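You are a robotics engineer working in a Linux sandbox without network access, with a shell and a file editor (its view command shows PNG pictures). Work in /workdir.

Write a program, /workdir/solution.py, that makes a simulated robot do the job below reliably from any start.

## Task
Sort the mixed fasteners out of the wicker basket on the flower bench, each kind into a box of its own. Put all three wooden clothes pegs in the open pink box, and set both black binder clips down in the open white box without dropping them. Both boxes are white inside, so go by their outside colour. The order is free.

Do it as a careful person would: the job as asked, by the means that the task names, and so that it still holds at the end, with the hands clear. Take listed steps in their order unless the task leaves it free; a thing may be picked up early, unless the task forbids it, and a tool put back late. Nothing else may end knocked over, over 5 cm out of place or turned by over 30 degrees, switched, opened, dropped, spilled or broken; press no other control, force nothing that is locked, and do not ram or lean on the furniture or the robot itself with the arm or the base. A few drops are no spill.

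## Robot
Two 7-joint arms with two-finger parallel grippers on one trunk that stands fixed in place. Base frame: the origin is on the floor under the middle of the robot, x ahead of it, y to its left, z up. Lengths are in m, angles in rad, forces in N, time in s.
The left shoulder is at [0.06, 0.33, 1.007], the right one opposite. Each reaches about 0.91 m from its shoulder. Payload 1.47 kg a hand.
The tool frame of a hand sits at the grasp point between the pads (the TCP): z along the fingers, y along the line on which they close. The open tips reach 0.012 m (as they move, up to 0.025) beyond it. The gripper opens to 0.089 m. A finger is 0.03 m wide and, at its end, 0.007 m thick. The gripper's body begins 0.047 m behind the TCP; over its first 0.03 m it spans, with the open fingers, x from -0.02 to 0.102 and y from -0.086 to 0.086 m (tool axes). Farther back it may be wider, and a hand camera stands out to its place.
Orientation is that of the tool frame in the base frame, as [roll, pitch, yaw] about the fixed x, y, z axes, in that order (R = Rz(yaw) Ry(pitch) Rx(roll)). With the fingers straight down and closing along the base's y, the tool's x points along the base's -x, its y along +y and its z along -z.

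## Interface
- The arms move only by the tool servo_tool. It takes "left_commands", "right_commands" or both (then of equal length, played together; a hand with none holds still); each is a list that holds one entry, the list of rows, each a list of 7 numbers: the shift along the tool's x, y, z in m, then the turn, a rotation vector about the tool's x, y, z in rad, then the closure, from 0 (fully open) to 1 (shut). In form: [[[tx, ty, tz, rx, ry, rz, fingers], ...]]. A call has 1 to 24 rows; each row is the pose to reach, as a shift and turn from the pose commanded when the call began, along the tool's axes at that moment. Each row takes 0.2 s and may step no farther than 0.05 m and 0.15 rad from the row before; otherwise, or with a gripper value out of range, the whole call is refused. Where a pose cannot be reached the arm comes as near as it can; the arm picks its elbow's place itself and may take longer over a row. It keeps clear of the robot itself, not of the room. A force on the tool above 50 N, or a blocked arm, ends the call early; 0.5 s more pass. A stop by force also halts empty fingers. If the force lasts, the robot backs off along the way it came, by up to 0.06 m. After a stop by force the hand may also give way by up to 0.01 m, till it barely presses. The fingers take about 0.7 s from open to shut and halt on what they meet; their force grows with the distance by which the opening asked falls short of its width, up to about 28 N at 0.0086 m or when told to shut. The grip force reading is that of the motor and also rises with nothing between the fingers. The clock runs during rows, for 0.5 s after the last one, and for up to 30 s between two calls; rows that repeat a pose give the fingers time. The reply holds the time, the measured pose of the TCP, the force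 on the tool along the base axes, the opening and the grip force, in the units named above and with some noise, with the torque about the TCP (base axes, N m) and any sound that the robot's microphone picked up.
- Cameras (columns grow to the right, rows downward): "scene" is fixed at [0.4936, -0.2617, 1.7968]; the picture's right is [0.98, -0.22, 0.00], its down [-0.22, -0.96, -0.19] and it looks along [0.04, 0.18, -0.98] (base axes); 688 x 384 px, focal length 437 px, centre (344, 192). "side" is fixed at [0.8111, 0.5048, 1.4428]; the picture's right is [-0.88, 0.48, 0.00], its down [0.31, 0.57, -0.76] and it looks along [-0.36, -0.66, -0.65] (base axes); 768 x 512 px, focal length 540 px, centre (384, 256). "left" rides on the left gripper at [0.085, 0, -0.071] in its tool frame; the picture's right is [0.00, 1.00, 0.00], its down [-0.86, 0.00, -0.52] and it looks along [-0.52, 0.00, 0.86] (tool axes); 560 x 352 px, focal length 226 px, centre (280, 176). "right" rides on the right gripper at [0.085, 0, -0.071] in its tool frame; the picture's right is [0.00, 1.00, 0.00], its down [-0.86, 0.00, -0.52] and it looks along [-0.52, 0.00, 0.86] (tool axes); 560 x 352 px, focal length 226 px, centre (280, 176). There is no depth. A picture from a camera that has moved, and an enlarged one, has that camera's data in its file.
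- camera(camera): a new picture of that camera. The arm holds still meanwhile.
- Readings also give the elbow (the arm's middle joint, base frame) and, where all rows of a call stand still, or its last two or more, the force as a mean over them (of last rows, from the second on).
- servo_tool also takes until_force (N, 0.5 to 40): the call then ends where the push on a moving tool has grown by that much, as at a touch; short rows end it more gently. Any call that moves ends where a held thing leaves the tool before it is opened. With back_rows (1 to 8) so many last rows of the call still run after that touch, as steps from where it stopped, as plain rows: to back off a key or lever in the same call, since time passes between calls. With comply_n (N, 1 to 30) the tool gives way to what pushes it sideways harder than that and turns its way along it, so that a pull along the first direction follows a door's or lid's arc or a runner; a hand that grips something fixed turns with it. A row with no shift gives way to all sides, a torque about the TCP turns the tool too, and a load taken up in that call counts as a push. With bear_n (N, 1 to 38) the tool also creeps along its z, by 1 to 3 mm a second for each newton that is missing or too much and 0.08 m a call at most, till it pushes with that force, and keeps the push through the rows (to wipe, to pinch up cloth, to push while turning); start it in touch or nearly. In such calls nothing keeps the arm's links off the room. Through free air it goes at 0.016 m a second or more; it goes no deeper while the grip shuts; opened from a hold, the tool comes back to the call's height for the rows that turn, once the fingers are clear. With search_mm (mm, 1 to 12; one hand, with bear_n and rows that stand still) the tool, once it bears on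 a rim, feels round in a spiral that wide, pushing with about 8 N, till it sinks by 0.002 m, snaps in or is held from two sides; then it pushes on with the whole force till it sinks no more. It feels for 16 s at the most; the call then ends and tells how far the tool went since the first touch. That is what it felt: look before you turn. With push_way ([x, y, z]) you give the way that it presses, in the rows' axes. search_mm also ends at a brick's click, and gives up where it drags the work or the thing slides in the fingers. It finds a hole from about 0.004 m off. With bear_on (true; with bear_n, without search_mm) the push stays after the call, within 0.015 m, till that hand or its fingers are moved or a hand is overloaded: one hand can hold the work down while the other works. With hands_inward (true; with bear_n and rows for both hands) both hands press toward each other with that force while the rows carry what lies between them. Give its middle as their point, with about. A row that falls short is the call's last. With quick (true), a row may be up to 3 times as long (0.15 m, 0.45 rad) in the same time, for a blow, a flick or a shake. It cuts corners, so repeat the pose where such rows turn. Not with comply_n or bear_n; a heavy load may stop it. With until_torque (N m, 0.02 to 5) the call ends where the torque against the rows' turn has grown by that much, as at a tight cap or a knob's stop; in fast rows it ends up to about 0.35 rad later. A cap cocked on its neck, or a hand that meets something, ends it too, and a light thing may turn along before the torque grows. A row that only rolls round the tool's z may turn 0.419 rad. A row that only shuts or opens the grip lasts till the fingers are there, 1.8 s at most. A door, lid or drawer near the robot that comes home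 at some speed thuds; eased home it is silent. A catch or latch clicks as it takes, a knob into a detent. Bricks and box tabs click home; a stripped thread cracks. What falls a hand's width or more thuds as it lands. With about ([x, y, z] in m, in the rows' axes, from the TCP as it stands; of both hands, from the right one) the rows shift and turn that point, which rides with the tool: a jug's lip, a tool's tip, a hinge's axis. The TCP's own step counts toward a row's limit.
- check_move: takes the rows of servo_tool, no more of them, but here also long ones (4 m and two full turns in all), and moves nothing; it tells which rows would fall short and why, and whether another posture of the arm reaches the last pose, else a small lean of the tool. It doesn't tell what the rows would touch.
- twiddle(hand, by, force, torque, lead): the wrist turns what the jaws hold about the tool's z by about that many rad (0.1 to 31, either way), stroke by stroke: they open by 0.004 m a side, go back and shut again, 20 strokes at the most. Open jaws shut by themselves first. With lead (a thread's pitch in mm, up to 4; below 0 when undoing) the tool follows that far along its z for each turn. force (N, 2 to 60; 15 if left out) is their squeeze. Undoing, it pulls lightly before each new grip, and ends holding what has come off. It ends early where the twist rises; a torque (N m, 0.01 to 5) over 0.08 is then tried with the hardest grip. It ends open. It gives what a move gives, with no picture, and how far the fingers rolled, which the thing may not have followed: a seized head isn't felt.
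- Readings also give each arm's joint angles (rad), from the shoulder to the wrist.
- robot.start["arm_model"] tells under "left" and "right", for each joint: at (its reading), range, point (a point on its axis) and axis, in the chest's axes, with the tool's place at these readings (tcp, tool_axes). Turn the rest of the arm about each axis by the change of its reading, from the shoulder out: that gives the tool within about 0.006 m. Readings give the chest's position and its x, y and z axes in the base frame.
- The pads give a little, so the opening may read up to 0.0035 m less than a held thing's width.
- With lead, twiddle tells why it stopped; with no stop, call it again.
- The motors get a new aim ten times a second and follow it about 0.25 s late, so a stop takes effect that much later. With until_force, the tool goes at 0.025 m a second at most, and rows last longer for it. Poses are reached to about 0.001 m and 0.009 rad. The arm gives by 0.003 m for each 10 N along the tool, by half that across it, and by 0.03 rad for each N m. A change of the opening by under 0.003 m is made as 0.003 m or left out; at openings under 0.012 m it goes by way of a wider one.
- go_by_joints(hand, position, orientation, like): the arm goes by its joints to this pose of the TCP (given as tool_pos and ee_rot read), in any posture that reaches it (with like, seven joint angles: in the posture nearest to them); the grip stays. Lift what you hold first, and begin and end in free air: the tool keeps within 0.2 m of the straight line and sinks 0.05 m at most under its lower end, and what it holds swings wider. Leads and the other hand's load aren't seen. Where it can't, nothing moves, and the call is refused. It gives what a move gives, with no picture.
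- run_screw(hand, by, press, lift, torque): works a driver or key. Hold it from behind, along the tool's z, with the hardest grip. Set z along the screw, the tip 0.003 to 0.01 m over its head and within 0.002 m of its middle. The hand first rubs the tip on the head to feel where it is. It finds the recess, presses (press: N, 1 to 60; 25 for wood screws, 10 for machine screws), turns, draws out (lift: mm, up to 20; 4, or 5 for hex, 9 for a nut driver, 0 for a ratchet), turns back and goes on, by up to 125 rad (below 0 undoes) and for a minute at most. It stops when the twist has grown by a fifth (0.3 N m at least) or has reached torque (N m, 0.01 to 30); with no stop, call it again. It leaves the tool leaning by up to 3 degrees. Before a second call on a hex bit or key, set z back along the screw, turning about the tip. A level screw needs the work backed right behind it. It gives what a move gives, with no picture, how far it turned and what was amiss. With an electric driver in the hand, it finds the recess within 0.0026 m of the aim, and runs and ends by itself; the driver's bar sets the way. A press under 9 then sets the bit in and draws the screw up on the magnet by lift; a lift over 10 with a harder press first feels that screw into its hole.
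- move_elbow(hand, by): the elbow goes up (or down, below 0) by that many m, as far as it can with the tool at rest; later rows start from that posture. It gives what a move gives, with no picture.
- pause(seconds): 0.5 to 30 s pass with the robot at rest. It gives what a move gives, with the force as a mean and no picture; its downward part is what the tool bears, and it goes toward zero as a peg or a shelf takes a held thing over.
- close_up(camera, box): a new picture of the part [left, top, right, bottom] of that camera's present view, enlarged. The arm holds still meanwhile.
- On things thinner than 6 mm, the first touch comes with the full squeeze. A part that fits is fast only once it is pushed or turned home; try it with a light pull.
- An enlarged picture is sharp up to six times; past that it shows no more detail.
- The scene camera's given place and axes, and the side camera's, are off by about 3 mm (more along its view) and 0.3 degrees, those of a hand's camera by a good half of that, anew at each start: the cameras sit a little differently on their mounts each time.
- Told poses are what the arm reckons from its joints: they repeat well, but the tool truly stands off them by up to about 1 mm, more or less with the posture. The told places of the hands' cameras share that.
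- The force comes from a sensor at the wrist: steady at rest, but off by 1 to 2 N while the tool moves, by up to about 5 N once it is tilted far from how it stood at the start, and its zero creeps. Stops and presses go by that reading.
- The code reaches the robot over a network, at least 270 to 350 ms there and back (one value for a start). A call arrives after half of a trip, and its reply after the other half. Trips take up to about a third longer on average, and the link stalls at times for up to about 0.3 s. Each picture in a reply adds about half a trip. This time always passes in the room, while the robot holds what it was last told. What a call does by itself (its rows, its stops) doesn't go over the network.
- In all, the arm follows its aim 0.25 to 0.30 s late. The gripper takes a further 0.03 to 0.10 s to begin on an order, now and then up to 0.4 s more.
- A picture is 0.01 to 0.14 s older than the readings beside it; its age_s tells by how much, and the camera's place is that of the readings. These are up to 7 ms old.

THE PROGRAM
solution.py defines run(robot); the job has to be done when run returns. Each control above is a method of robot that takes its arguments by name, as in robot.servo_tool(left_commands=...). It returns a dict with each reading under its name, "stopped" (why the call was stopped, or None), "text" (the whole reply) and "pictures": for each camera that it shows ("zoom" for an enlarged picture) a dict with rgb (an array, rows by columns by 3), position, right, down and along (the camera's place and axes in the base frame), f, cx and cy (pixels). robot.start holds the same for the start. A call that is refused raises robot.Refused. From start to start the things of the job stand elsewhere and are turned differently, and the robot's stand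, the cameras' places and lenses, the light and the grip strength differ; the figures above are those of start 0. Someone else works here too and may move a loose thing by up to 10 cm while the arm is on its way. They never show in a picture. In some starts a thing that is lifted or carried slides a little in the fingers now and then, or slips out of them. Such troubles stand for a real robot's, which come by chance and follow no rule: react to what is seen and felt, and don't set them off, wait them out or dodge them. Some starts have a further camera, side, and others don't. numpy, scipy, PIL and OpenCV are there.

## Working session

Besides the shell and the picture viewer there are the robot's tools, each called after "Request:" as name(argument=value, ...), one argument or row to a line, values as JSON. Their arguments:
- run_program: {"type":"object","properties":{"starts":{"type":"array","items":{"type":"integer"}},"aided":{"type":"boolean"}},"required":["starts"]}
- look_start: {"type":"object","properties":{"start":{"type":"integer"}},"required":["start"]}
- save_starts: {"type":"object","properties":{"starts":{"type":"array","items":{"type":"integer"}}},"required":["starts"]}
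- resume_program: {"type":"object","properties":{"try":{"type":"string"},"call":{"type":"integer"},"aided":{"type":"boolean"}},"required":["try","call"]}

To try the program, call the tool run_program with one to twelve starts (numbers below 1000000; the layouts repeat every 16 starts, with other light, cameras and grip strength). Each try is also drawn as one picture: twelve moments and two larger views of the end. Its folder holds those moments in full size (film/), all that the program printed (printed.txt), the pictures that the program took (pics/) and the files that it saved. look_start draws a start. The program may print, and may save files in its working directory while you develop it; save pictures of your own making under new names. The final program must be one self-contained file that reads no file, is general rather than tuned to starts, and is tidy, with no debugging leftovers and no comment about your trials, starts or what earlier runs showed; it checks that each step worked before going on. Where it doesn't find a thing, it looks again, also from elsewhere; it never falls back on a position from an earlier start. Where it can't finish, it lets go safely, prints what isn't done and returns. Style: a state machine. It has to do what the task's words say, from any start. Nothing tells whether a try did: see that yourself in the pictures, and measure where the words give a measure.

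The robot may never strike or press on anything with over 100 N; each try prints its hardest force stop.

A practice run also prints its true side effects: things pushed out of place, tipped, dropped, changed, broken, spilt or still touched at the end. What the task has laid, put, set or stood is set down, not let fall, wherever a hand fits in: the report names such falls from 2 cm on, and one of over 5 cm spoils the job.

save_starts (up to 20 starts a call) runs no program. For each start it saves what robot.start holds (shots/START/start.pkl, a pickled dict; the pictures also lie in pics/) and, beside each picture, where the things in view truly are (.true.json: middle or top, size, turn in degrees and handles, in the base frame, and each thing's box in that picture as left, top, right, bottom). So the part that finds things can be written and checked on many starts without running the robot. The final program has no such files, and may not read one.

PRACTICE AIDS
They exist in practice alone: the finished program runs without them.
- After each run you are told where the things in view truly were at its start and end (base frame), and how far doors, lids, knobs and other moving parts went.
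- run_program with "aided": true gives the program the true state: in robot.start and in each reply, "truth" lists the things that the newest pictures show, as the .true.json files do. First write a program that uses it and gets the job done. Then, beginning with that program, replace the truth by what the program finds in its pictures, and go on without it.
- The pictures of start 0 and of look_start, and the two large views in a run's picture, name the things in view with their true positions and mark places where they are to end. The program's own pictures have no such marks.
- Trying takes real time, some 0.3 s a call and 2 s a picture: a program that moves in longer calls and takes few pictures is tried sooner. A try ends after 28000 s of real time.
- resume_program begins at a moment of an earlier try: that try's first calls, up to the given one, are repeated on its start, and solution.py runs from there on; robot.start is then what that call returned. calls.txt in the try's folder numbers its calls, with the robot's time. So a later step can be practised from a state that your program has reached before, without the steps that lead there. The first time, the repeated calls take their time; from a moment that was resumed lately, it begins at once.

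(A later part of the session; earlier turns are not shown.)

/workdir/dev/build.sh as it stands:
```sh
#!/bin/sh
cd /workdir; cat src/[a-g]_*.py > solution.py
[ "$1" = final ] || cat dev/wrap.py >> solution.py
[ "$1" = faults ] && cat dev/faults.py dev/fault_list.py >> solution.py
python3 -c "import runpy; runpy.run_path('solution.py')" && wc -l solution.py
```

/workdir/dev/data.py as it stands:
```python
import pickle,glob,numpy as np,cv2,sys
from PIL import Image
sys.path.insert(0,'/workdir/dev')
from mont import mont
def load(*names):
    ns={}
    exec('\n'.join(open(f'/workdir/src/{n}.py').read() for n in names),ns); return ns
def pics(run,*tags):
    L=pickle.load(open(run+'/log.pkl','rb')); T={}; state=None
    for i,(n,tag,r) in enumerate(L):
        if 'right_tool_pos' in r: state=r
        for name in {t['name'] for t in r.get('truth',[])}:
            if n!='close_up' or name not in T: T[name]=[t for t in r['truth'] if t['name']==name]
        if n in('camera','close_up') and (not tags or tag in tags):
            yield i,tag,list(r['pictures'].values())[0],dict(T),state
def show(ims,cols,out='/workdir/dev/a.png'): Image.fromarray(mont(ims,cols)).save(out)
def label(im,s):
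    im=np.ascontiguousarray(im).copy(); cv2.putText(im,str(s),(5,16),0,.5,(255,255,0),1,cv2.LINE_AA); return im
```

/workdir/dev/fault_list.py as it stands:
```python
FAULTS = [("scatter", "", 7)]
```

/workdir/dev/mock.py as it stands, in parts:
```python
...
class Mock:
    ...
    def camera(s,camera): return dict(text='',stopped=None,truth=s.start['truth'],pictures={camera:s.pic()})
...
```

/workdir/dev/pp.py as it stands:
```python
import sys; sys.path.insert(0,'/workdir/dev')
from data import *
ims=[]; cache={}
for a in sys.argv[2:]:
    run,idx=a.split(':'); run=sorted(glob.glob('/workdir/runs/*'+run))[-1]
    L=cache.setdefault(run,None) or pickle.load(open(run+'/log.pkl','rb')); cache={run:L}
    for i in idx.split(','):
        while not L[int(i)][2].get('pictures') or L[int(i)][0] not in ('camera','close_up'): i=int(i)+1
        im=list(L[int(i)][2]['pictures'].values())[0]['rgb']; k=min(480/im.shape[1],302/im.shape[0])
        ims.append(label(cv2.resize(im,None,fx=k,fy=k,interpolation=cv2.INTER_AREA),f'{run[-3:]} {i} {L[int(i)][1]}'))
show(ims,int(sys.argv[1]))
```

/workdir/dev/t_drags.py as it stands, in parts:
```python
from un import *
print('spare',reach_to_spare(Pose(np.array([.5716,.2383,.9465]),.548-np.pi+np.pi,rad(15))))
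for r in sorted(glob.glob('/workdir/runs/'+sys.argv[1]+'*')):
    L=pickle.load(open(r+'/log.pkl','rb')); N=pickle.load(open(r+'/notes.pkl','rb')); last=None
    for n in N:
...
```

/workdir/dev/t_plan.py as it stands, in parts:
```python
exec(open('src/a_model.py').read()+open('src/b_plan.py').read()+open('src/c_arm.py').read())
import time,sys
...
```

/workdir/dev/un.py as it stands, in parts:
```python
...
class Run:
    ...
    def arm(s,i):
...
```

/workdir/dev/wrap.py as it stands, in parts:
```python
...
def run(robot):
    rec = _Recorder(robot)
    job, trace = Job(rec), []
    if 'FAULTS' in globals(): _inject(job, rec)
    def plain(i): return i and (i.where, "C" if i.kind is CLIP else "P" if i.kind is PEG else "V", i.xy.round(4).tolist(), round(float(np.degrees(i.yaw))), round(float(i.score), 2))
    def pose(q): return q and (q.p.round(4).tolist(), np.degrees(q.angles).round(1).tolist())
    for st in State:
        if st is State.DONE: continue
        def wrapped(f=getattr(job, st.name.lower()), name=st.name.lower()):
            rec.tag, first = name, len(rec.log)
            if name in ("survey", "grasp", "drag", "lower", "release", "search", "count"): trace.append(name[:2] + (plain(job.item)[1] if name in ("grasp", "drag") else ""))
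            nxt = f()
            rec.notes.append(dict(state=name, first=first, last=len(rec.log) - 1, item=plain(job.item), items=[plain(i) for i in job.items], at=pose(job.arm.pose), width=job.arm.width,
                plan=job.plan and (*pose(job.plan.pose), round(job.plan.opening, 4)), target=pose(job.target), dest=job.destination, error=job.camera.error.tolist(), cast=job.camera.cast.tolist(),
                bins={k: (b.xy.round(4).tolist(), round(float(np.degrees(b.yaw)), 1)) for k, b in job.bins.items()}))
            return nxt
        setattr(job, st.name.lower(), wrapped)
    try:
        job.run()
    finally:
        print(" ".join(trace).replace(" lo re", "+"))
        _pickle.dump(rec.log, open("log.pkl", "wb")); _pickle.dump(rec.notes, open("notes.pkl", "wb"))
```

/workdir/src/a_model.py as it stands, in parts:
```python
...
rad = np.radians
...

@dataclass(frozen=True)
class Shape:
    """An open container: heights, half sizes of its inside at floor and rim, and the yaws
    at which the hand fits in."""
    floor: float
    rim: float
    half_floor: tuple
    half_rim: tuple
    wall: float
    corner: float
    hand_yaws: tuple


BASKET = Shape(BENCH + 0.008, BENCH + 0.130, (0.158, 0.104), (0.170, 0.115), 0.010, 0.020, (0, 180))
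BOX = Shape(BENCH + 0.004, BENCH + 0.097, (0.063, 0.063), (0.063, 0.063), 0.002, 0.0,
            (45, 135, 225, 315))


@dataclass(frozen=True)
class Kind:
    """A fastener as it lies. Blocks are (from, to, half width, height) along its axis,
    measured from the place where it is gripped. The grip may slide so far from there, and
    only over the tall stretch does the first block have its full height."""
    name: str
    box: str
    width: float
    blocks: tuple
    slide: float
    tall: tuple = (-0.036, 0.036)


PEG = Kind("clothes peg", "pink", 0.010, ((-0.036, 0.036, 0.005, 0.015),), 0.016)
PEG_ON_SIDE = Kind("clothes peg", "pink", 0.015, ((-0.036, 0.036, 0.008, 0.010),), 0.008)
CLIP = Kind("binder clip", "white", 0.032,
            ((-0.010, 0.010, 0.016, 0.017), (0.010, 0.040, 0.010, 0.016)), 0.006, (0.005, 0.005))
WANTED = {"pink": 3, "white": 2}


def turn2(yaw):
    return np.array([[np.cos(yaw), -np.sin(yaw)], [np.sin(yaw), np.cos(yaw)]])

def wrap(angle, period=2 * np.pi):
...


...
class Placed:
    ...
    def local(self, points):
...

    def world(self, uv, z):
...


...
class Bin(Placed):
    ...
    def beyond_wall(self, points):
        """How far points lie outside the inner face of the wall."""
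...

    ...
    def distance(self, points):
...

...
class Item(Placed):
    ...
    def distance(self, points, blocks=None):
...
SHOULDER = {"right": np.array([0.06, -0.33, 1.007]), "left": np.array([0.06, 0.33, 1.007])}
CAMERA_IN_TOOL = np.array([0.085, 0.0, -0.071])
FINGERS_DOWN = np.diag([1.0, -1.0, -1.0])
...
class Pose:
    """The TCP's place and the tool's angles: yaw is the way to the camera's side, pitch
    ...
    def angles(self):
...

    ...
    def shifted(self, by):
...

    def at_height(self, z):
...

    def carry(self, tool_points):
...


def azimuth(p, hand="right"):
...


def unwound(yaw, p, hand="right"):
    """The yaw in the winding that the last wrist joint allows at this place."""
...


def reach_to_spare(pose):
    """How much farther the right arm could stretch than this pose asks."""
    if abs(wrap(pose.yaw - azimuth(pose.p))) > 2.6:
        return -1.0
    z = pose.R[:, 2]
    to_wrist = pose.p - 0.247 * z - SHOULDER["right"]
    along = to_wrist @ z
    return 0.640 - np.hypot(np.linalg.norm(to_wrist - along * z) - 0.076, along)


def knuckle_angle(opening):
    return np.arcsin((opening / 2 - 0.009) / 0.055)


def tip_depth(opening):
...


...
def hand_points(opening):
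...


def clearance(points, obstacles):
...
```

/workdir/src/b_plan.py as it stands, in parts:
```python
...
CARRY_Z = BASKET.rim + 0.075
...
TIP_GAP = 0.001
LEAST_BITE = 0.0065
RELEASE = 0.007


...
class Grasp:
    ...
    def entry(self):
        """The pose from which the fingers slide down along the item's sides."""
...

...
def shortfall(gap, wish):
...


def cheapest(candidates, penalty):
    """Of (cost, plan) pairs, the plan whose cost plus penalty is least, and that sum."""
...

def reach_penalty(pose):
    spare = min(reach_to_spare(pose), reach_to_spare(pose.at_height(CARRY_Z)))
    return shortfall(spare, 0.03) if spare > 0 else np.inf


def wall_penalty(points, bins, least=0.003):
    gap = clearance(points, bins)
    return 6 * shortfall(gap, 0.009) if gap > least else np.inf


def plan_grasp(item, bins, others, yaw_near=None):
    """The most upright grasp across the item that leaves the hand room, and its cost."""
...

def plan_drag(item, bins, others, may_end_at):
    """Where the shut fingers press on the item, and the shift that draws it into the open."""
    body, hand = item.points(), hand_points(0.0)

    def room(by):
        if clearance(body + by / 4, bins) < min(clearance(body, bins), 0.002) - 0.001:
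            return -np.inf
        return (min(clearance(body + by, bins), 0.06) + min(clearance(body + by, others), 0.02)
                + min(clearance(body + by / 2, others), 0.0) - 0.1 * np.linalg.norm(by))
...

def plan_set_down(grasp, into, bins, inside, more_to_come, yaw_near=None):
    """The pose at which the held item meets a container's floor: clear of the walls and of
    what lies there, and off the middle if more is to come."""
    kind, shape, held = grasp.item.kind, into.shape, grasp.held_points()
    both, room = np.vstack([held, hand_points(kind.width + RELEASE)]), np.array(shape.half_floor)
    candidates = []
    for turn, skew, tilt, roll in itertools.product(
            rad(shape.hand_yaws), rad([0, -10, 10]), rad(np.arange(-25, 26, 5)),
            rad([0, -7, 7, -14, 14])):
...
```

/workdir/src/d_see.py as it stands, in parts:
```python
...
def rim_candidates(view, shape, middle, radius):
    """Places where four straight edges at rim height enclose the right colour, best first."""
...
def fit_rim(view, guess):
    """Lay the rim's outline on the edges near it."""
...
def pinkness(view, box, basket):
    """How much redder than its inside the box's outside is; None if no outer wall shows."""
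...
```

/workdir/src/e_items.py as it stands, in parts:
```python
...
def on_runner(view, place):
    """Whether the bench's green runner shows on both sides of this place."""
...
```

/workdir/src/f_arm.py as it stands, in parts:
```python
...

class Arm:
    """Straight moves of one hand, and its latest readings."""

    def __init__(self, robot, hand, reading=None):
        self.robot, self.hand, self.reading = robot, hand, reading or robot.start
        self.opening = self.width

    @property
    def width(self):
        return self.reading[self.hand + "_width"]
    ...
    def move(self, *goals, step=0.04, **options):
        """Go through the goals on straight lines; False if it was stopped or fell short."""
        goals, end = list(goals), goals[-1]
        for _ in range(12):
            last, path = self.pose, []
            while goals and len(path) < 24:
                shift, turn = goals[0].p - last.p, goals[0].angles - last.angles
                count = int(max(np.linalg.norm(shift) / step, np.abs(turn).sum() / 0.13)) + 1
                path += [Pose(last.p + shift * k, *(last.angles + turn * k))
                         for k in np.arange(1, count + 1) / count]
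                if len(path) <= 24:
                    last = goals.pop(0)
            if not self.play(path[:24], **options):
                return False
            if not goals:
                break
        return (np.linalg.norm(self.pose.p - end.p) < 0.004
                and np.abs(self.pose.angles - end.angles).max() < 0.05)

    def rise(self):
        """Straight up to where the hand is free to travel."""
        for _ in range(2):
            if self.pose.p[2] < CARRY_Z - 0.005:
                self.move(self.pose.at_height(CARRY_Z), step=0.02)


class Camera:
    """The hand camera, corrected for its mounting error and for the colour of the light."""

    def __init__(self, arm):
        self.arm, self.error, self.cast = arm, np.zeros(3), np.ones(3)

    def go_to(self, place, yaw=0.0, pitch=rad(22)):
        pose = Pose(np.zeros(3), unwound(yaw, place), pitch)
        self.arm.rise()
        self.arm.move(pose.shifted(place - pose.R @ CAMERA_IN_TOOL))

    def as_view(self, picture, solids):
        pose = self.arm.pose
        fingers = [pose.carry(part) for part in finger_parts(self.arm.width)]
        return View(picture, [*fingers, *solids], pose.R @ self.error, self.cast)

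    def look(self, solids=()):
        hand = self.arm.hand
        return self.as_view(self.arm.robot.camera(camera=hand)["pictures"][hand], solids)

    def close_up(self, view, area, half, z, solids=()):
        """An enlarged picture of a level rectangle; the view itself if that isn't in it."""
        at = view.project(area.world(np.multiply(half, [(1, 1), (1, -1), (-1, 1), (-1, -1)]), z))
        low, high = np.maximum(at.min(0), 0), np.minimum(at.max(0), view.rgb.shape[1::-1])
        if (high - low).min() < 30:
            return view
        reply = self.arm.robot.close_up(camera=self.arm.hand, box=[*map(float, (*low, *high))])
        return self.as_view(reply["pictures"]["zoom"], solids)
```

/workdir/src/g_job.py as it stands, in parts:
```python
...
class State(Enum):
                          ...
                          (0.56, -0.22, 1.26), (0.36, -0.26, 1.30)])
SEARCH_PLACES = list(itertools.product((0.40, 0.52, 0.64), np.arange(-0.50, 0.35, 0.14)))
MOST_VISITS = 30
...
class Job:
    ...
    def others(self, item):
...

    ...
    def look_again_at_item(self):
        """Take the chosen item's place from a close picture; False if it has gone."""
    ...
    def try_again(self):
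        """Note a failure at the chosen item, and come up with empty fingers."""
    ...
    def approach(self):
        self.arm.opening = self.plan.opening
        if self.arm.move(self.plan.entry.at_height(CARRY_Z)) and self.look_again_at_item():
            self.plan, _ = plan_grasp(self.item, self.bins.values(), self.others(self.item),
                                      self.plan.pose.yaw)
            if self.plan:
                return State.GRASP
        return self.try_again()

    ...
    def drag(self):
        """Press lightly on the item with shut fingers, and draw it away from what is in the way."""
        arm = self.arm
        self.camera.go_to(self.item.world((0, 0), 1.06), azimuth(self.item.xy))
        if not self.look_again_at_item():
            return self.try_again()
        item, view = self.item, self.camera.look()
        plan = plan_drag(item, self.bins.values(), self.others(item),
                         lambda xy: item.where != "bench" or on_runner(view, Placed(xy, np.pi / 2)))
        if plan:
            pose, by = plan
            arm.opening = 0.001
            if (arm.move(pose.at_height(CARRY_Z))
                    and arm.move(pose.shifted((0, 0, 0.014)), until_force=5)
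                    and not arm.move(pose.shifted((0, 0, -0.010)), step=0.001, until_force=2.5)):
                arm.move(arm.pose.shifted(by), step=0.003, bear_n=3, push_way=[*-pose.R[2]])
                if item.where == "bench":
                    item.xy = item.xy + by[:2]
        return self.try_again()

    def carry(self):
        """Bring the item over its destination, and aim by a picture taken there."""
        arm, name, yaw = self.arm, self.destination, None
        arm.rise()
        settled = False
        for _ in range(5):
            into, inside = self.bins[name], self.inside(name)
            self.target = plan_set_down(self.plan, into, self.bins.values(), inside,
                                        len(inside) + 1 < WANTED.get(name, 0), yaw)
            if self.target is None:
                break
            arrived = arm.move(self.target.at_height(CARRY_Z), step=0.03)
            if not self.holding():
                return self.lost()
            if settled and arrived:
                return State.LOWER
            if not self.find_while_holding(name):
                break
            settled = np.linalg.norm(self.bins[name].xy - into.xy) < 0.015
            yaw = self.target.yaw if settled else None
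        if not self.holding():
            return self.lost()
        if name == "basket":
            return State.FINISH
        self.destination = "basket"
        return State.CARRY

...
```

```bash
cd /workdir; python3 - <<'E'
p='src/b_plan.py'; s=open(p).read()
old=s[s.index("def plan_drag("):s.index("def plan_set_down(")]
new='''@dataclass
class Drag:
    pose: Pose
    opening: float
    by: np.ndarray


def way_into_the_open(item, bins, others, may_end_at):
    """The shift that gives the item the most room, or None."""
    body = item.points()

    def room(by):
        if clearance(body + by / 4, bins) < min(clearance(body, bins), 0.002) - 0.001:
            return -np.inf
        return (min(clearance(body + by, bins), 0.06) + min(clearance(body + by, others), 0.02)
                + min(clearance(body + by / 2, others), 0.0) - 0.1 * np.linalg.norm(by))

    shifts = [length * np.array([np.cos(way), np.sin(way), 0])
              for length in (0.02, 0.035, 0.05, 0.065) for way in rad(np.arange(0, 360, 15))]
    shifts = [by for by in shifts if room(by) > -np.inf and may_end_at(item.xy + by[:2])]
    return max(shifts, key=room, default=None)


def plan_drag(item, by, bins, others):
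    """How to set a fingertip's lowest edge on the item's top, to draw it by that shift. A
    slanted face would only wedge it back. Close to a wall, the hand opens a little and
    presses with the outer finger alone."""
    _, _, half, height = item.kind.blocks[0]
    spots = np.unique([(np.clip(u, *item.kind.tall), v) for u in np.linspace(-0.026, 0.026, 5)
                       for v in np.linspace(-1, 1, 5) * (half - 0.003)], axis=0)
    hands = {opening: hand_points(opening) for opening in (0.0, 0.014, 0.020, 0.028)}
    leans = rad([-30, -25, -20, -15, -10, 10, 15, 20, 25, 30])
    stances = [(0.0, pitch, 0.0) for pitch in (0.0, *leans, rad(40))]
    stances += [(opening, 0.0, roll) for opening in hands for roll in leans]
    square = min(bins, key=lambda b: np.linalg.norm(b.xy - item.xy)).yaw
    candidates = []
    for turn, (opening, pitch, roll) in itertools.product(rad(np.arange(0, 360, 15)), stances):
        pose = Pose(np.zeros(3), unwound(square + turn, item.xy), pitch, roll)
        R = pose.R
        across = opening / 2 * np.sign(R[2, 1]) if opening else -0.007 * np.sign(R[2, 1].round(3))
        edge = R @ (-0.016 * np.sign(R[2, 0].round(3)), across, tip_depth(opening))
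        if opening and height - (opening + 0.007) * abs(R[2, 1]) < 0.002:
            continue
        for spot in spots:
            cost = (np.hypot(pitch, roll) / rad(20) + bool(opening) + abs(spot[0]) / 0.03
                    + 4 * shortfall(half - abs(spot[1]), 0.006)
                    + 0.1 * abs(pose.yaw - azimuth(item.xy)))
            at = item.world(spot, item.floor + height) - edge
            candidates.append((cost, Drag(pose.shifted(at), opening, by)))

    def penalty(drag):
        points = drag.pose.carry(hands[drag.opening])
        if wall_penalty(points[::7], bins, 0.0) == np.inf:
            return np.inf
        low = points[points[:, 2] < item.floor + 0.04]
        if item.distance(low).min() < -0.0005:
            return np.inf
        way = np.vstack([points, points + by / 2, points + by])
        return (wall_penalty(way, bins, 0.0) + reach_penalty(drag.pose)
                + 3 * shortfall(clearance(low, others), 0.002))

    return cheapest(candidates, penalty)[0]


'''
s=s.replace(old,new); open(p,'w').write(s)

p='src/f_arm.py'; s=open(p).read()
old=s[s.index("    def rise(self):"):s.index("class Camera:")]
new='''    def rise(self):
        """Straight up to where the hand is free to travel."""
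        for _ in range(2):
            if self.pose.p[2] < CARRY_Z - 0.005:
                self.move(self.pose.at_height(CARRY_Z), step=0.02)

    def travel(self, goal, step=0.04):
        """Rise and go to a pose in free air, on a way that bends inward where the arm would
        have to stretch. An arm that jams at a joint's end unfolds and sets out again."""
        self.rise()
        for _ in range(2):
            way = [within_reach(q) for q in between(self.pose, goal, 0.7 * step)[:-1]]
            if self.move(*way, goal, step=step):
                return True
            if self.reading["stopped"] or not self.unfold():
                break
        return False

    def unfold(self):
        try:
            self.reading = self.robot.go_by_joints(**UNFOLDED)
        except self.robot.Refused:
            return False
        return not self.reading["stopped"]


'''
s=s.replace(old,new)
old=s[s.index("                shift, turn = goals[0].p - last.p"):s.index("                if len(path) <= 24:")]
s=s.replace(old,"                path += between(last, goals[0], step)\n")
s=s.replace('''class Arm:
''','''UNFOLDED = dict(hand="right", position=[0.40, -0.15, 1.10], orientation=[3.14, 0.0, 0.0],
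                like=[0.49, -0.27, 0.0, 1.93, 0.0, 1.48, 0.49])


def between(start, end, step):
    """Evenly spaced poses that lead from one pose to another."""
    shift, turn = end.p - start.p, end.angles - start.angles
    count = int(max(np.linalg.norm(shift) / step, np.abs(turn).sum() / 0.13)) + 1
    return [Pose(start.p + shift * k, *(start.angles + turn * k))
            for k in np.arange(1, count + 1) / count]


def within_reach(pose):
    """The pose, drawn in toward the shoulder if the arm would have to stretch for it."""
    way = azimuth(pose.p)
    return pose.shifted(min(slack(pose) - 0.012, 0.0) * np.array([np.cos(way), np.sin(way), 0.0]))


class Arm:
''',1)
s=s.replace('''        self.arm.rise()
        self.arm.move(pose.shifted(place - pose.R @ CAMERA_IN_TOOL))
''','''        return self.arm.travel(within_reach(pose.shifted(place - pose.R @ CAMERA_IN_TOOL)))
''')
open(p,'w').write(s)

p='src/a_model.py'; s=open(p).read()
old=s[s.index("def reach_to_spare("):s.index("def knuckle_angle(")]
new='''def slack(pose):
    """How much farther the right arm could stretch than this pose asks."""
    z = pose.R[:, 2]
    to_wrist = pose.p - 0.247 * z - SHOULDER["right"]
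    along = to_wrist @ z
    return 0.640 - np.hypot(np.linalg.norm(to_wrist - along * z) - 0.076, along)


'''
s=s.replace(old,new).replace("\n\n\n\n","\n\n\n"); open(p,'w').write(s.rstrip('\n')+'\n')

p='src/b_plan.py'; s=open(p).read()
old=s[s.index("def reach_penalty("):s.index("def wall_penalty(")]
new='''def reach_penalty(pose):
    spare = min(slack(pose), slack(pose.at_height(CARRY_Z)))
    if spare <= 0 or abs(wrap(pose.yaw - azimuth(pose.p))) > MOST_WRIST_TURN:
        return np.inf
    return shortfall(spare, 0.03)


'''
s=s.replace(old,new).replace("LEAST_BITE = 0.0065\n","LEAST_BITE = 0.0065\nMOST_WRIST_TURN = 2.6\n"); s='\n\n'+s.lstrip('\n'); open(p,'w').write(s)

p='src/g_job.py'; s=open(p).read()
old=s[s.index("        item, view = self.item, self.camera.look()"):s.index("    def carry(self):")]
new='''        item, view, bins = self.item, self.camera.look(), self.bins.values()
        by = way_into_the_open(item, bins, self.others(item), lambda xy: (
            item.where != "bench" or on_runner(view, Placed(xy, np.pi / 2))))
        plan = None if by is None else plan_drag(item, by, bins, self.others(item))
        if plan:
            pose, arm.opening = plan.pose, max(plan.opening, 0.001)
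            if (arm.travel(pose.at_height(CARRY_Z))
                    and arm.move(pose.shifted((0, 0, 0.014)), until_force=5)
                    and not arm.move(pose.shifted((0, 0, -0.010)), step=0.001, until_force=2.5)):
                arm.move(arm.pose.shifted(by), step=0.003, bear_n=3, push_way=[*-pose.R[2]])
                if item.where == "bench":
                    item.xy = item.xy + by[:2]
        return self.try_again()

'''
s=s.replace(old,new)
s=s.replace("if self.arm.move(self.plan.entry.at_height(CARRY_Z)) and self.look_again_at_item():","if self.arm.travel(self.plan.entry.at_height(CARRY_Z)) and self.look_again_at_item():")
s=s.replace("arrived = arm.move(self.target.at_height(CARRY_Z), step=0.03)","arrived = arm.travel(self.target.at_height(CARRY_Z), step=0.04)")
s=s.replace('''        arm.rise()
        settled = False
''','''        settled = False
''')
s=s.replace("np.arange(-0.50, 0.35, 0.14)","np.arange(-0.50, 0.10, 0.14)")
open(p,'w').write(s)
E
cd dev; python3 - <<'E'
from un import *
import re
# check the UNFOLDED posture by the arm model
L=pickle.load(open('/workdir/runs/018_start205/log.pkl','rb')); M=L[0][2]['arm_model']['right']
def fk(q):
    p=np.array(M['tcp']); A=np.array(M['tool_axes']).T; el=np.array(M['point'][3])
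    for k in range(6,-1,-1):
        R=Rotation.from_rotvec(np.array(M['axis'][k])*(q[k]-M['at'][k])).as_matrix(); o=np.array(M['point'][k]); p=o+R@(p-o); A=R@A
        if k<3: el=o+R@(el-o)
    return p+(0,0,1.007),A,el+(0,0,1.007)
p,A,el=fk(UNFOLDED['like']); print(p,Rotation.from_matrix(A).as_euler('xyz'),el)
from scipy.optimize import least_squares
def res(x):
    q=[x[0],x[1],0,x[2],0,x[3],x[4]]; p,A,_=fk(q); return np.r_[p-UNFOLDED['position'],Rotation.from_matrix(A@FINGERS_DOWN.T).as_rotvec()]
x=least_squares(res,[.49,-.27,1.93,1.48,.49]).x; print(x.round(2),np.abs(res(x)).max())
E
cat > t_cover.py <<'E'
"""Share of random poses in the basket that have a grasp, a drag, and a set-down."""
from un import *
from multiprocessing import Pool
from collections import Counter
B=Bin(np.array([.53,.10]),rad(90),BASKET); X=Bin(np.array([.52,-.3]),rad(10),BOX)
def one(seed):
    g=np.random.default_rng(seed); kind={'C':CLIP,'P':PEG,'V':PEG_ON_SIDE}[sys.argv[1]]
    while True:
        it=Item(B.world(g.uniform(-1,1,2)*BASKET.half_floor,0)[:2],g.uniform(-np.pi,np.pi) if seed%2 else g.integers(4)*np.pi/2+g.normal()*.1,kind,BASKET.floor,'basket')
        w=-B.beyond_wall(it.points()).max()
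        if 0<w<.02: break
    p,c=plan_grasp(it,[B,X],[]); d=None; t=0
    if p is None or c>9:
        t=time.time(); by=way_into_the_open(it,[B,X],[],lambda xy:True); d=plan_drag(it,by,[B,X],[]); t=time.time()-t
        if d is None: print('  none',B.local(it.xy).round(3),round(np.degrees(it.yaw-B.yaw)%180),round(w,4))
    return w,c,p,d and (d.opening,*np.abs(np.degrees(d.pose.angles[1:])).round().tolist()),t
if __name__=='__main__':
    with Pool(2) as P: O=P.map(one,range(int(sys.argv[2])))
    print(Counter(('easy' if o[1]<=9 else 'awkward' if o[2] else 'none','drag' if o[3] else '') for o in O),'time',max(o[4] for o in O))
    print(Counter(o[3] for o in O if o[3]).most_common())
E
for k in C P V; do python3 t_cover.py $k 80; done
```

```text
[ 0.41014042 -0.14308509  1.1034254 ] [-3.14085242e+00 -1.46245098e-03  2.95747702e-06] [ 0.03569854 -0.3429904   1.30338097]
[ 0.49 -0.31  1.98  1.48  0.49] 3.196389435756002e-05
  none [0.078 0.098] 179 0.0007Traceback (most recent call last):
  File "/workdir/dev/t_cover.py", line 18, in <module>
    with Pool(2) as P: O=P.map(one,range(int(sys.argv[2])))
                         ~~~~~^^^^^^^^^^^^^^^^^^^^^^^^^^^^^
    return self._map_async(func, iterable, mapstar, chunksize).get()
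           ~~~~~~~~~~~~~~~~~~~~~~~~~~~~~~~~~~~~~~~~~~~~~~~~~~~~~~~^^
    raise self._value
multiprocessing.pool.MaybeEncodingError: Error sending result: '[(np.float64(0.003479912722925693), inf, None, (0.0, 0.0, 30.0), 0.912360668182373), (np.float64(0.0038988802934570577), inf, None, (0.0, 0.0, 30.0), 0.4167156219482422), (np.float64(0.007404623356021892), np.float64(1.260964810507466), Grasp(item=Item(xy=array([0.58604742, 0.052565  ]), yaw=np.float64(-0.06269554710763733), kind=Kind(name='binder clip', box='white', width=0.032, blocks=((-0.01, 0.01, 0.016, 0.017), (0.01, 0.04, 0.01, 0.016)), slide=0.006, tall=(0.005, 0.005)), floor=0.748, where='basket', score=0.0), pose=Pose(p=array([0.58589747, 0.05257441, 0.77801422]), yaw=np.float64(-0.06269554710763736), pitch=np.float64(0.4363323129985824), roll=np.float64(0.0)), opening=np.float64(0.044)), None, 0), (np.float64(0.0018874003965012043), inf, None, (0.0, 0.0, 25.0), 0.37563657760620117), (np.float64(0.017849269487303893), inf, None, (0.0, 15.0, 0.0), 0.31182217597961426), (np.float64(0.019453355671172637), np.float64(4.540796531063131), Grasp(item=Item(xy=array([0.46431004, 0.1609069 ]), yaw=-0.9776211733323574, kind=Kind(name='binder clip', box='white', width=0.032, blocks=((-0.01, 0.01, 0.016, 0.017), (0.01, 0.04, 0.01, 0.016)), slide=0.006, tall=(0.005, 0.005)), floor=0.748, where='basket', score=0.0), pose=Pose(p=array([0.46886955, 0.15630668, 0.77957095]), yaw=np.float64(2.1639714802574357), pitch=np.float64(0.6981317007977318), roll=np.float64(0.05235987755982989)), opening=np.float64(0.044)), None, 0), (np.float64(0.01785352861084334), inf, None, (0.0, 15.0, 0.0), 0.30118298530578613), (np.float64(0.007992736010140292), np.float64(1.326851601553373), Grasp(item=Item(xy=array([0.58929207, 0.05831326]), yaw=-0.7173887294526367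, kind=Kind(name='binder clip', box='white', width=0.032, blocks=((-0.01, 0.01, 0.016, 0.017), (0.01, 0.04, 0.01, 0.016)), slide=0.006, tall=(0.005, 0.005)), floor=0.748, where='basket', score=0.0), pose=Pose(p=array([0.58917886, 0.05841204, 0.77801422]), yaw=np.float64(-0.7173887294526367), pitch=np.float64(0.4363323129985824), roll=np.float64(0.0)), opening=np.float64(0.044)), None, 0), (np.float64(0.00881976490968707), np.float64(2.1697146866133337), Grasp(item=Item(xy=array([0.44526308, 0.17464191]), yaw=np.float64(-0.027955103506860146), kind=Kind(name='binder clip', box='white', width=0.032, blocks=((-0.01, 0.01, 0.016, 0.017), (0.01, 0.04, 0.01, 0.016)), slide=0.006, tall=(0.005, 0.005)), floor=0.748, where='basket', score=0.0), pose=Pose(p=array([0.4537868 , 0.17440357, 0.77595809]), yaw=np.float64(3.113637550082933), pitch=np.float64(0.17453292519943295), roll=np.float64(0.0)), opening=np.float64(0.044)), None, 0), (np.float64(0.0059973818167246284), np.float64(4.877939870168107), Grasp(item=Item(xy=array([ 0.56940696, -0.03902464]), yaw=1.370898406505023, kind=Kind(name='binder clip', box='white', width=0.032, blocks=((-0.01, 0.01, 0.016, 0.017), (0.01, 0.04, 0.01, 0.016)), slide=0.006, tall=(0.005, 0.005)), floor=0.748, where='basket', score=0.0), pose=Pose(p=array([ 0.56866286, -0.03145298,  0.77774348]), yaw=np.float64(-1.7706942470847704), pitch=np.float64(0.08726646259971647), roll=np.float64(0.10471975511965978)), opening=np.float64(0.044)), None, 0)]'. Reason: 'PicklingError("Can't pickle <class 'Grasp'>: attribute lookup Grasp on builtins failed")'
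Traceback (most recent call last):
  File "/workdir/dev/t_cover.py", line 18, in <module>
    with Pool(2) as P: O=P.map(one,range(int(sys.argv[2])))
                         ~~~~~^^^^^^^^^^^^^^^^^^^^^^^^^^^^^
multiprocessing.pool.MaybeEncodingError: Error sending result: '[(np.float64(0.0003962521169257466), np.float64(0.7546462447975514), Grasp(item=Item(xy=array([0.59746363, 0.17257112]), yaw=np.float64(-0.031630015636915455), kind=Kind(name='clothes peg', box='pink', width=0.01, blocks=((-0.036, 0.036, 0.005, 0.015),), slide=0.016, tall=(-0.036, 0.036)), floor=0.748, where='basket', score=0.0), pose=Pose(p=array([0.59118905, 0.17276965, 0.77828759]), yaw=np.float64(-0.031630015636915365), pitch=np.float64(0.4363323129985824), roll=np.float64(0.0)), opening=np.float64(0.022)), None, 0), (np.float64(0.011824984036147068), np.float64(3.735061085575456), Grasp(item=Item(xy=array([ 0.46351764, -0.01125664]), yaw=1.1516255947980714, kind=Kind(name='clothes peg', box='pink', width=0.01, blocks=((-0.036, 0.036, 0.005, 0.015),), slide=0.016, tall=(-0.036, 0.036)), floor=0.748, where='basket', score=0.0), pose=Pose(p=array([0.47499598, 0.00258352, 0.77832514]), yaw=np.float64(1.1516255947980714), pitch=np.float64(-0.08726646259971647), roll=np.float64(0.20943951023931956)), opening=np.float64(0.022)), None, 0), (np.float64(0.00893656587304334), inf, None, (0.028, 0.0, 20.0), 4.74391508102417), (np.float64(0.01146583375255203), np.float64(3.101890609845175), Grasp(item=Item(xy=array([0.46138353, 0.01111407]), yaw=0.9905580550031399, kind=Kind(name='clothes peg', box='pink', width=0.01, blocks=((-0.036, 0.036, 0.005, 0.015),), slide=0.016, tall=(-0.036, 0.036)), floor=0.748, where='basket', score=0.0), pose=Pose(p=array([0.47465873, 0.024653  , 0.77873539]), yaw=np.float64(0.9905580550031399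), pitch=np.float64(-0.17453292519943295), roll=np.float64(0.15707963267948966)), opening=np.float64(0.022)), None, 0), (np.float64(0.019900450081834137), np.float64(0.8605979537604488), Grasp(item=Item(xy=array([ 0.50735886, -0.00184914]), yaw=np.float64(4.646760479291786), kind=Kind(name='clothes peg', box='pink', width=0.01, blocks=((-0.036, 0.036, 0.005, 0.015),), slide=0.016, tall=(-0.036, 0.036)), floor=0.748, where='basket', score=0.0), pose=Pose(p=array([0.5082167 , 0.01120319, 0.77782777]), yaw=np.float64(-1.6364248278878004), pitch=np.float64(0.3490658503988659), roll=np.float64(0.0)), opening=np.float64(0.022)), None, 0), (np.float64(0.0036343671546630457), np.float64(1.4841798958427717), Grasp(item=Item(xy=array([0.46594832, 0.19638092]), yaw=0.0962933399642707, kind=Kind(name='clothes peg', box='pink', width=0.01, blocks=((-0.036, 0.036, 0.005, 0.015),), slide=0.016, tall=(-0.036, 0.036)), floor=0.748, where='basket', score=0.0), pose=Pose(p=array([0.45937881, 0.19466382, 0.77606047]), yaw=np.float64(3.237885993554064), pitch=np.float64(0.08726646259971647), roll=np.float64(-0.05235987755982989)), opening=np.float64(0.022)), None, 0), (np.float64(0.003834288820166565), inf, None, (0.02, 0.0, 25.0), 4.6613757610321045), (np.float64(0.010659725416414592), inf, None, (0.0, 0.0, 30.0), 1.3557531833648682), (np.float64(0.004799624173787709), np.float64(0.7400602553942874), Grasp(item=Item(xy=array([0.55265436, 0.2168873 ]), yaw=np.float64(1.475073403985262), kind=Kind(name='clothes peg', box='pink', width=0.01, blocks=((-0.036, 0.036, 0.005, 0.015),), slide=0.016, tall=(-0.036, 0.036)), floor=0.748, where='basket', score=0.0), pose=Pose(p=array([0.55205436, 0.21063832, 0.77828759]), yaw=np.float64(1.475073403985262), pitch=np.float64(0.4363323129985824), roll=np.float64(0.0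)), opening=np.float64(0.022)), None, 0), (np.float64(0.015282898488199692), np.float64(0.6851592478668114), Grasp(item=Item(xy=array([0.57434202, 0.21699875]), yaw=0.6480989408667286, kind=Kind(name='clothes peg', box='pink', width=0.01, blocks=((-0.036, 0.036, 0.005, 0.015),), slide=0.016, tall=(-0.036, 0.036)), floor=0.748, where='basket', score=0.0), pose=Pose(p=array([0.55923192, 0.20407473, 0.77805204]), yaw=np.float64(0.6480989408667288), pitch=np.float64(0.2617993877991494), roll=np.float64(0.05235987755982989)), opening=np.float64(0.022)), None, 0)]'. Reason: 'PicklingError("Can't pickle <class 'Grasp'>: attribute lookup Grasp on builtins failed")'
Traceback (most recent call last):
  File "/workdir/dev/t_cover.py", line 18, in <module>
    with Pool(2) as P: O=P.map(one,range(int(sys.argv[2])))
                         ~~~~~^^^^^^^^^^^^^^^^^^^^^^^^^^^^^
multiprocessing.pool.MaybeEncodingError: Error sending result: '[(np.float64(0.017268330108852994), inf, None, (0.0, 0.0, 20.0), 0.8205006122589111), (np.float64(0.012767083970271403), np.float64(5.409594779317457), Grasp(item=Item(xy=array([ 0.5301502 , -0.01737182]), yaw=0.6377329893219388, kind=Kind(name='clothes peg', box='pink', width=0.015, blocks=((-0.036, 0.036, 0.008, 0.01),), slide=0.008, tall=(-0.036, 0.036)), floor=0.748, where='basket', score=0.0), pose=Pose(p=array([ 0.53738981, -0.01158652,  0.77527898]), yaw=np.float64(0.8995323771210882), pitch=np.float64(-0.08726646259971647), roll=np.float64(0.0)), opening=np.float64(0.035282209443280664)), None, 0), (np.float64(0.011522073431440752), np.float64(2.0257542184409694), Grasp(item=Item(xy=array([0.58604742, 0.052565  ]), yaw=np.float64(-0.06269554710763733), kind=Kind(name='clothes peg', box='pink', width=0.015, blocks=((-0.036, 0.036, 0.008, 0.01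),), slide=0.008, tall=(-0.036, 0.036)), floor=0.748, where='basket', score=0.0), pose=Pose(p=array([0.57806314, 0.05306624, 0.77397954]), yaw=np.float64(3.078897106482156), pitch=np.float64(0.0), roll=np.float64(0.0)), opening=np.float64(0.027)), None, 0), (np.float64(0.006345152160787182), inf, None, (0.0, 0.0, 30.0), 0.9718995094299316), (np.float64(0.0026449528377604503), inf, None, (0.0, 0.0, 30.0), 0.9627983570098877), (np.float64(0.01155280433392776), np.float64(6.554246803478067), Grasp(item=Item(xy=array([0.46431004, 0.1609069 ]), yaw=-0.9776211733323574, kind=Kind(name='clothes peg', box='pink', width=0.015, blocks=((-0.036, 0.036, 0.008, 0.01),), slide=0.008, tall=(-0.036, 0.036)), floor=0.748, where='basket', score=0.0), pose=Pose(p=array([0.47074474, 0.15256656, 0.77637842]), yaw=np.float64(-0.7158217855332081), pitch=np.float64(-0.17453292519943295), roll=np.float64(0.0)), opening=np.float64(0.035282209443280664)), None, 0), (np.float64(0.019949561418921694), inf, None, (0.0, 0.0, 20.0), 0.735943078994751), (np.float64(0.012321674509172667), np.float64(2.2006667244516844), Grasp(item=Item(xy=array([0.58929207, 0.05831326]), yaw=-0.7173887294526367, kind=Kind(name='clothes peg', box='pink', width=0.015, blocks=((-0.036, 0.036, 0.008, 0.01),), slide=0.008, tall=(-0.036, 0.036)), floor=0.748, where='basket', score=0.0), pose=Pose(p=array([0.5852942 , 0.06180123, 0.77527898]), yaw=np.float64(2.424203924137157), pitch=np.float64(-0.08726646259971647), roll=np.float64(0.0)), opening=np.float64(0.027)), None, 0), (np.float64(0.01559645791614224), inf, None, (0.0, 0.0, 25.0), 0.7436866760253906), (np.float64(0.0021299381243225085), inf, None, (0.0, 0.0, 30.0), 1.611246109008789)]'. Reason: 'PicklingError("Can't pickle <class 'Grasp'>: attribute lookup Grasp on builtins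 failed")'
```

```bash
cd /workdir; sed -i 's/like=\[0.49, -0.27, 0.0, 1.93, 0.0, 1.48, 0.49\]/like=[0.49, -0.31, 0.0, 1.98, 0.0, 1.48, 0.49]/' src/f_arm.py; cd dev; sed -i 's/return w,c,p,d and/return w,c,bool(p),d and/' t_cover.py; for k in C P V; do python3 t_cover.py $k 80 2>&1 | cut -c1-700; done
```

```text
Counter({('none', 'drag'): 49, ('easy', ''): 31}) time 0.8390669822692871
[((0.0, 0.0, 30.0), 13), ((0.0, 0.0, 20.0), 11), ((0.0, 0.0, 25.0), 9), ((0.0, 15.0, 0.0), 5), ((0.0, 25.0, 0.0), 4), ((0.0, 0.0, 15.0), 3), ((0.0, 0.0, 10.0), 2), ((0.0, 20.0, 0.0), 1), ((0.0, 10.0, 0.0), 1)]
  none [0.078 0.098] 179 0.0007
Counter({('easy', ''): 43, ('none', 'drag'): 36, ('none', ''): 1}) time 4.761637449264526
[((0.0, 0.0, 30.0), 15), ((0.014, 0.0, 30.0), 10), ((0.0, 0.0, 25.0), 7), ((0.028, 0.0, 20.0), 2), ((0.02, 0.0, 25.0), 2)]
Counter({('none', 'drag'): 53, ('easy', ''): 27}) time 3.7242541313171387
[((0.0, 0.0, 30.0), 19), ((0.0, 0.0, 25.0), 12), ((0.0, 0.0, 20.0), 7), ((0.0, 20.0, 0.0), 5), ((0.0, 0.0, 15.0), 4), ((0.0, 25.0, 0.0), 2), ((0.0, 0.0, 0.0), 1), ((0.0, 40.0, 0.0), 1), ((0.0, 15.0, 0.0), 1), ((0.0, 0.0, 10.0), 1)]
```

```bash
cd /workdir; python3 - <<'E'
p='dev/wrap.py'; s=open(p).read()
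s=s.replace("    if 'FAULTS' in globals()","    if robot.start['t'] > 0: job.visits[State.CHOOSE] = 1\n    if 'FAULTS' in globals()")
open(p,'w').write(s)
E
dev/build.sh; sed -n 174,177p runs/018_start200/calls.txt;  sed -n 182,185p runs/018_start202/calls.txt
```

```text
1397 solution.py
174 491.7 s servo_tool
175 492.1 s camera
176 492.7 s close_up
177 503.3 s servo_tool
182 525.7 s servo_tool
183 526.0 s camera
184 526.5 s close_up
185 536.9 s servo_tool
```

Request:
resume_program(
  try="018_start202",
  call=182,
  aided=true,
)

```text
start 202: the program ran to its end; ended at 596 s after 22 calls; force stops 0; side effects: none; picture: runs/019_start202/film.png
truly, at the start (base frame, m): clothes peg middle [0.475, 0.08, 0.751], turned -90.0 degrees; gift box middle [0.563, -0.173, 0.788], turned -14.0 degrees; clothes peg middle [0.535, 0.01, 0.751], turned -90.0 degrees; clothes peg middle [0.5, 0.16, 0.751], turned -90.0 degrees; binder clip middle [0.53, 0.095, 0.751], turned -90.0 degrees; gift box middle [0.392, -0.357, 0.788], turned -172.0 degrees; binder clip middle [0.48, 0.01, 0.751], turned -90.0 degrees; wicker basket middle [0.48, 0.1, 0.805], turned -90.0 degrees; clothes peg jaw middle [0.475, 0.075, 0.76], turned to -0.0 degrees (shut 0.0, open 17.0); binder clip jaw middle [0.48, 0.005, 0.761], turned to -0.0 degrees (shut 0.0, open 28.0); clothes peg jaw middle [0.5, 0.155, 0.76], turned to -0.0 degrees (shut 0.0, open 17.0); binder clip jaw middle [0.53, 0.09, 0.761], turned to -0.0 degrees (shut 0.0, open 28.0); clothes peg jaw middle [0.535, 0.005, 0.76], turned to -0.0 degrees (shut 0.0, open 17.0)
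truly, at the end (base frame, m): clothes peg middle [0.491, -0.032, 0.751], turned 169.0 degrees; gift box middle [0.563, -0.173, 0.788], turned -14.0 degrees; clothes peg middle [0.572, -0.164, 0.749], turned -144.0 degrees; clothes peg middle [0.513, 0.22, 0.753], turned 16.0 degrees; binder clip middle [0.554, -0.038, 0.751], turned 173.0 degrees; gift box middle [0.392, -0.357, 0.788], turned -172.0 degrees; binder clip middle [0.456, 0.236, 0.761], turned 6.0 degrees
truly, parts that move: clothes peg jaw turns from 0 (shut) to 17 (open) degrees: -0 at the start, -0 to -0 on the way, -0 at the end; binder clip jaw turns from 0 (shut) to 28 (open) degrees: -0 at the start, -0 to -0 on the way, -0 at the end; clothes peg jaw turns from 0 (shut) to 17 (open) degrees: -0 at the start, -0 to -0 on the way, -0 at the end; binder clip jaw turns from 0 (shut) to 28 (open) degrees: -0 at the start, -0 to -0 on the way, -0 at the end; clothes peg jaw turns from 0 (shut) to 17 (open) degrees: -0 at the start, -0 to -0 on the way, -0 at the end; binder clip jaw turns from 0 (shut) to 28 (open) degrees: -0 at the start, -0 to -0 on the way, -0 at the end; clothes peg jaw turns from 0 (shut) to 17 (open) degrees: -0 at the start, -0 to -0 on the way, -0 at the end; tool drawer slides from 0 (shut) to 300 (open) mm: 0 at the start, 0 to 0 on the way, 0 at the end
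Not found: white
Not found: white
Not done: 3 clothes peg(s) not seen in the pink box.
Not done: 2 binder clip(s) not seen in the white box.
su su
```

Request:
resume_program(
  try="018_start200",
  call=174,
  aided=true,
)

```text
start 200: the program ran to its end; ended at 1038 s after 195 calls; force stops 0; side effects: none; picture: runs/020_start200/film.png
truly, at the start (base frame, m): clothes peg middle [0.475, 0.08, 0.751], turned -90.0 degrees; gift box middle [0.525, -0.389, 0.788], turned -81.0 degrees; clothes peg middle [0.535, 0.01, 0.751], turned -90.0 degrees; clothes peg middle [0.5, 0.16, 0.751], turned -90.0 degrees; binder clip middle [0.53, 0.095, 0.751], turned -90.0 degrees; gift box middle [0.499, -0.173, 0.788], turned 167.0 degrees; binder clip middle [0.48, 0.01, 0.751], turned -90.0 degrees; wicker basket middle [0.48, 0.1, 0.805], turned -90.0 degrees; clothes peg jaw middle [0.5, 0.155, 0.76], turned to -0.0 degrees (shut 0.0, open 17.0); clothes peg jaw middle [0.475, 0.075, 0.76], turned to -0.0 degrees (shut 0.0, open 17.0); binder clip jaw middle [0.53, 0.09, 0.761], turned to -0.0 degrees (shut 0.0, open 28.0); binder clip jaw middle [0.48, 0.005, 0.761], turned to -0.0 degrees (shut 0.0, open 28.0); clothes peg jaw middle [0.535, 0.005, 0.76], turned to -0.0 degrees (shut 0.0, open 17.0)
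truly, at the end (base frame, m): clothes peg middle [0.488, 0.243, 0.753], turned 177.0 degrees; gift box middle [0.525, -0.389, 0.788], turned -81.0 degrees; clothes peg middle [0.544, -0.367, 0.756], turned -33.0 degrees; clothes peg middle [0.531, -0.401, 0.749], turned -31.0 degrees; binder clip middle [0.476, -0.16, 0.762], turned 109.0 degrees; gift box middle [0.499, -0.173, 0.788], turned 167.0 degrees; binder clip middle [0.514, -0.165, 0.757], turned -149.0 degrees; binder clip jaw middle [0.48, -0.159, 0.752], turned to -0.0 degrees (shut 0.0, open 28.0); binder clip jaw middle [0.513, -0.166, 0.747], turned to -0.0 degrees (shut 0.0, open 28.0); wicker basket middle [0.48, 0.1, 0.805], turned -90.0 degrees; clothes peg jaw middle [0.546, -0.368, 0.747], turned to -0.0 degrees (shut 0.0, open 17.0); clothes peg jaw middle [0.539, -0.396, 0.749], turned to -0.0 degrees (shut 0.0, open 17.0)
truly, parts that move: clothes peg jaw turns from 0 (shut) to 17 (open) degrees: -0 at the start, -0 to -0 on the way, -0 at the end; clothes peg jaw turns from 0 (shut) to 17 (open) degrees: -0 at the start, -0 to -0 on the way, -0 at the end; binder clip jaw turns from 0 (shut) to 28 (open) degrees: -0 at the start, -0 to -0 on the way, -0 at the end; binder clip jaw turns from 0 (shut) to 28 (open) degrees: -0 at the start, -0 to -0 on the way, -0 at the end; clothes peg jaw turns from 0 (shut) to 17 (open) degrees: -0 at the start, -0 to -0 on the way, -0 at the end; tool drawer slides from 0 (shut) to 300 (open) mm: 0 at the start, 0 to 0 on the way, 0 at the end; ribbon drawer slides from 0 (shut) to 300 (open) mm: 0 at the start, 0 to 0 on the way, 0 at the end; clothes peg jaw turns from 0 (shut) to 17 (open) degrees: -0 at the start, -0 to -0 on the way, -0 at the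 end
Not done: 1 clothes peg(s) not seen in the pink box.
su drV grV+ drP drP grP+ drV drV drV co se
```

```bash
cd /workdir/dev; python3 pp.py 3 019_start202:2,5,7,9,11,13; python3 - <<'E'
from un import *
L=pickle.load(open('/workdir/runs/019_start202/log.pkl','rb'))
for i,(n,t,r) in enumerate(L[:14]):
    if n=='servo_tool': a=Arm(types.SimpleNamespace(start=r),'right'); print(i,a.pose.p,np.degrees(a.pose.angles).round())
    if n=='camera':
        v=Camera(a).as_view(r['pictures']['right'],()); B=Bin(np.array([.48,.1]),rad(90),BASKET)
        for s,g in rim_candidates(v,BOX,v.position[:2]+(.08,0),.42)[:3]:
            f=fit_rim(v,g); print('   ',round(s,2),f.bin.xy.round(3),round(np.degrees(f.bin.yaw)),f.seen,f.met,f.certain,f.plausible,pinkness(v,f.bin,B))
E
python3 t_drags.py 020; python3 t_drags2.py 020
```

```text
2 [ 0.394  -0.1202  1.1962] [-0. 31. -0.]
    0.58 [ 0.563 -0.175] 76 [6 6 6 6] [6 6 6 6] True True 0.39976072
    0.28 [ 0.296 -0.208] 90 [6 6 3 6] [1 5 2 0] False False -0.29189777
    0.28 [ 0.393 -0.359] 7 [6 4 2 6] [6 4 2 6] True True 0.0102062225
4 [ 0.415  -0.3798  1.1749] [ 0. 31. -0.]
    0.61 [ 0.393 -0.359] 8 [6 6 6 6] [6 6 6 6] True True None
    0.61 [ 0.563 -0.176] 76 [6 6 6 6] [6 6 6 6] True True 0.39357567
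    0.09 [ 0.699 -0.497] 79 [6 6 6 6] [3 0 4 0] False False 0.19977236
6 [0.4147 0.1007 1.1767] [-0. 31. -0.]
    0.48 [ 0.563 -0.175] 76 [6 6 6 6] [6 6 6 6] True True 0.38645816
    0.15 [0.3   0.205] 0 [6 0 6 6] [0 0 6 3] False False None
    0.12 [ 0.296 -0.233] 0 [6 2 3 6] [3 0 3 3] False False -0.014239788
8 [ 0.5245 -0.2199  1.1543] [ 0. 31.  0.]
    0.75 [ 0.564 -0.175] 76 [6 6 6 6] [6 6 6 6] True True None
    0.24 [ 0.335 -0.234] 0 [6 6 6 6] [1 1 6 1] False False -0.2444179
    0.09 [0.767 0.182] 3 [6 6 6 6] [2 1 1 0] False False 0.32231736
10 [ 0.3244 -0.2587  1.1955] [-0. 31.  0.]
    0.66 [ 0.393 -0.359] 8 [6 6 6 6] [6 5 6 6] True True None
    0.44 [ 0.563 -0.175] 76 [6 6 6 6] [6 5 5 6] True True 0.3927617
    0.27 [ 0.275 -0.282] 0 [6 6 6 6] [4 2 6 0] False False None
12 [ 0.413  -0.3799  1.1761] [-0. 31. -0.]
    0.63 [ 0.393 -0.359] 8 [6 6 6 6] [6 6 6 6] True True None
    0.61 [ 0.563 -0.175] 76 [6 6 6 6] [6 6 6 6] True True 0.39902496
    0.09 [ 0.151 -0.391] 0 [6 5 0 5] [4 0 0 5] False False 0.07248545
200 32 V pitch,roll [-0. 10.] lean fwd 9 low corner [-15.   4.] 9.3 dz -0.3 drag [-11.  48.] F [-0.2, 1.9, 2.8] moved 42
200 66 P pitch,roll [  0. -30.] lean fwd 29 low corner [ 43. -13.] 7.7 dz -11.7 drag [-11. -50.] F [0.0, 1.1, 1.7] moved 8
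200 80 P pitch,roll [ 0. 30.] lean fwd 26 low corner [-16.  -1.] 13.7 dz 0.0 drag [ 33. -56.] F [0.5, -0.6, 3.1] moved 64Traceback (most recent call last):
  File "/workdir/dev/t_drags.py", line 2, in <module>
    print('spare',reach_to_spare(Pose(np.array([.5716,.2383,.9465]),.548-np.pi+np.pi,rad(15))))
                  ^^^^^^^^^^^^^^
NameError: name 'reach_to_spare' is not defined
```

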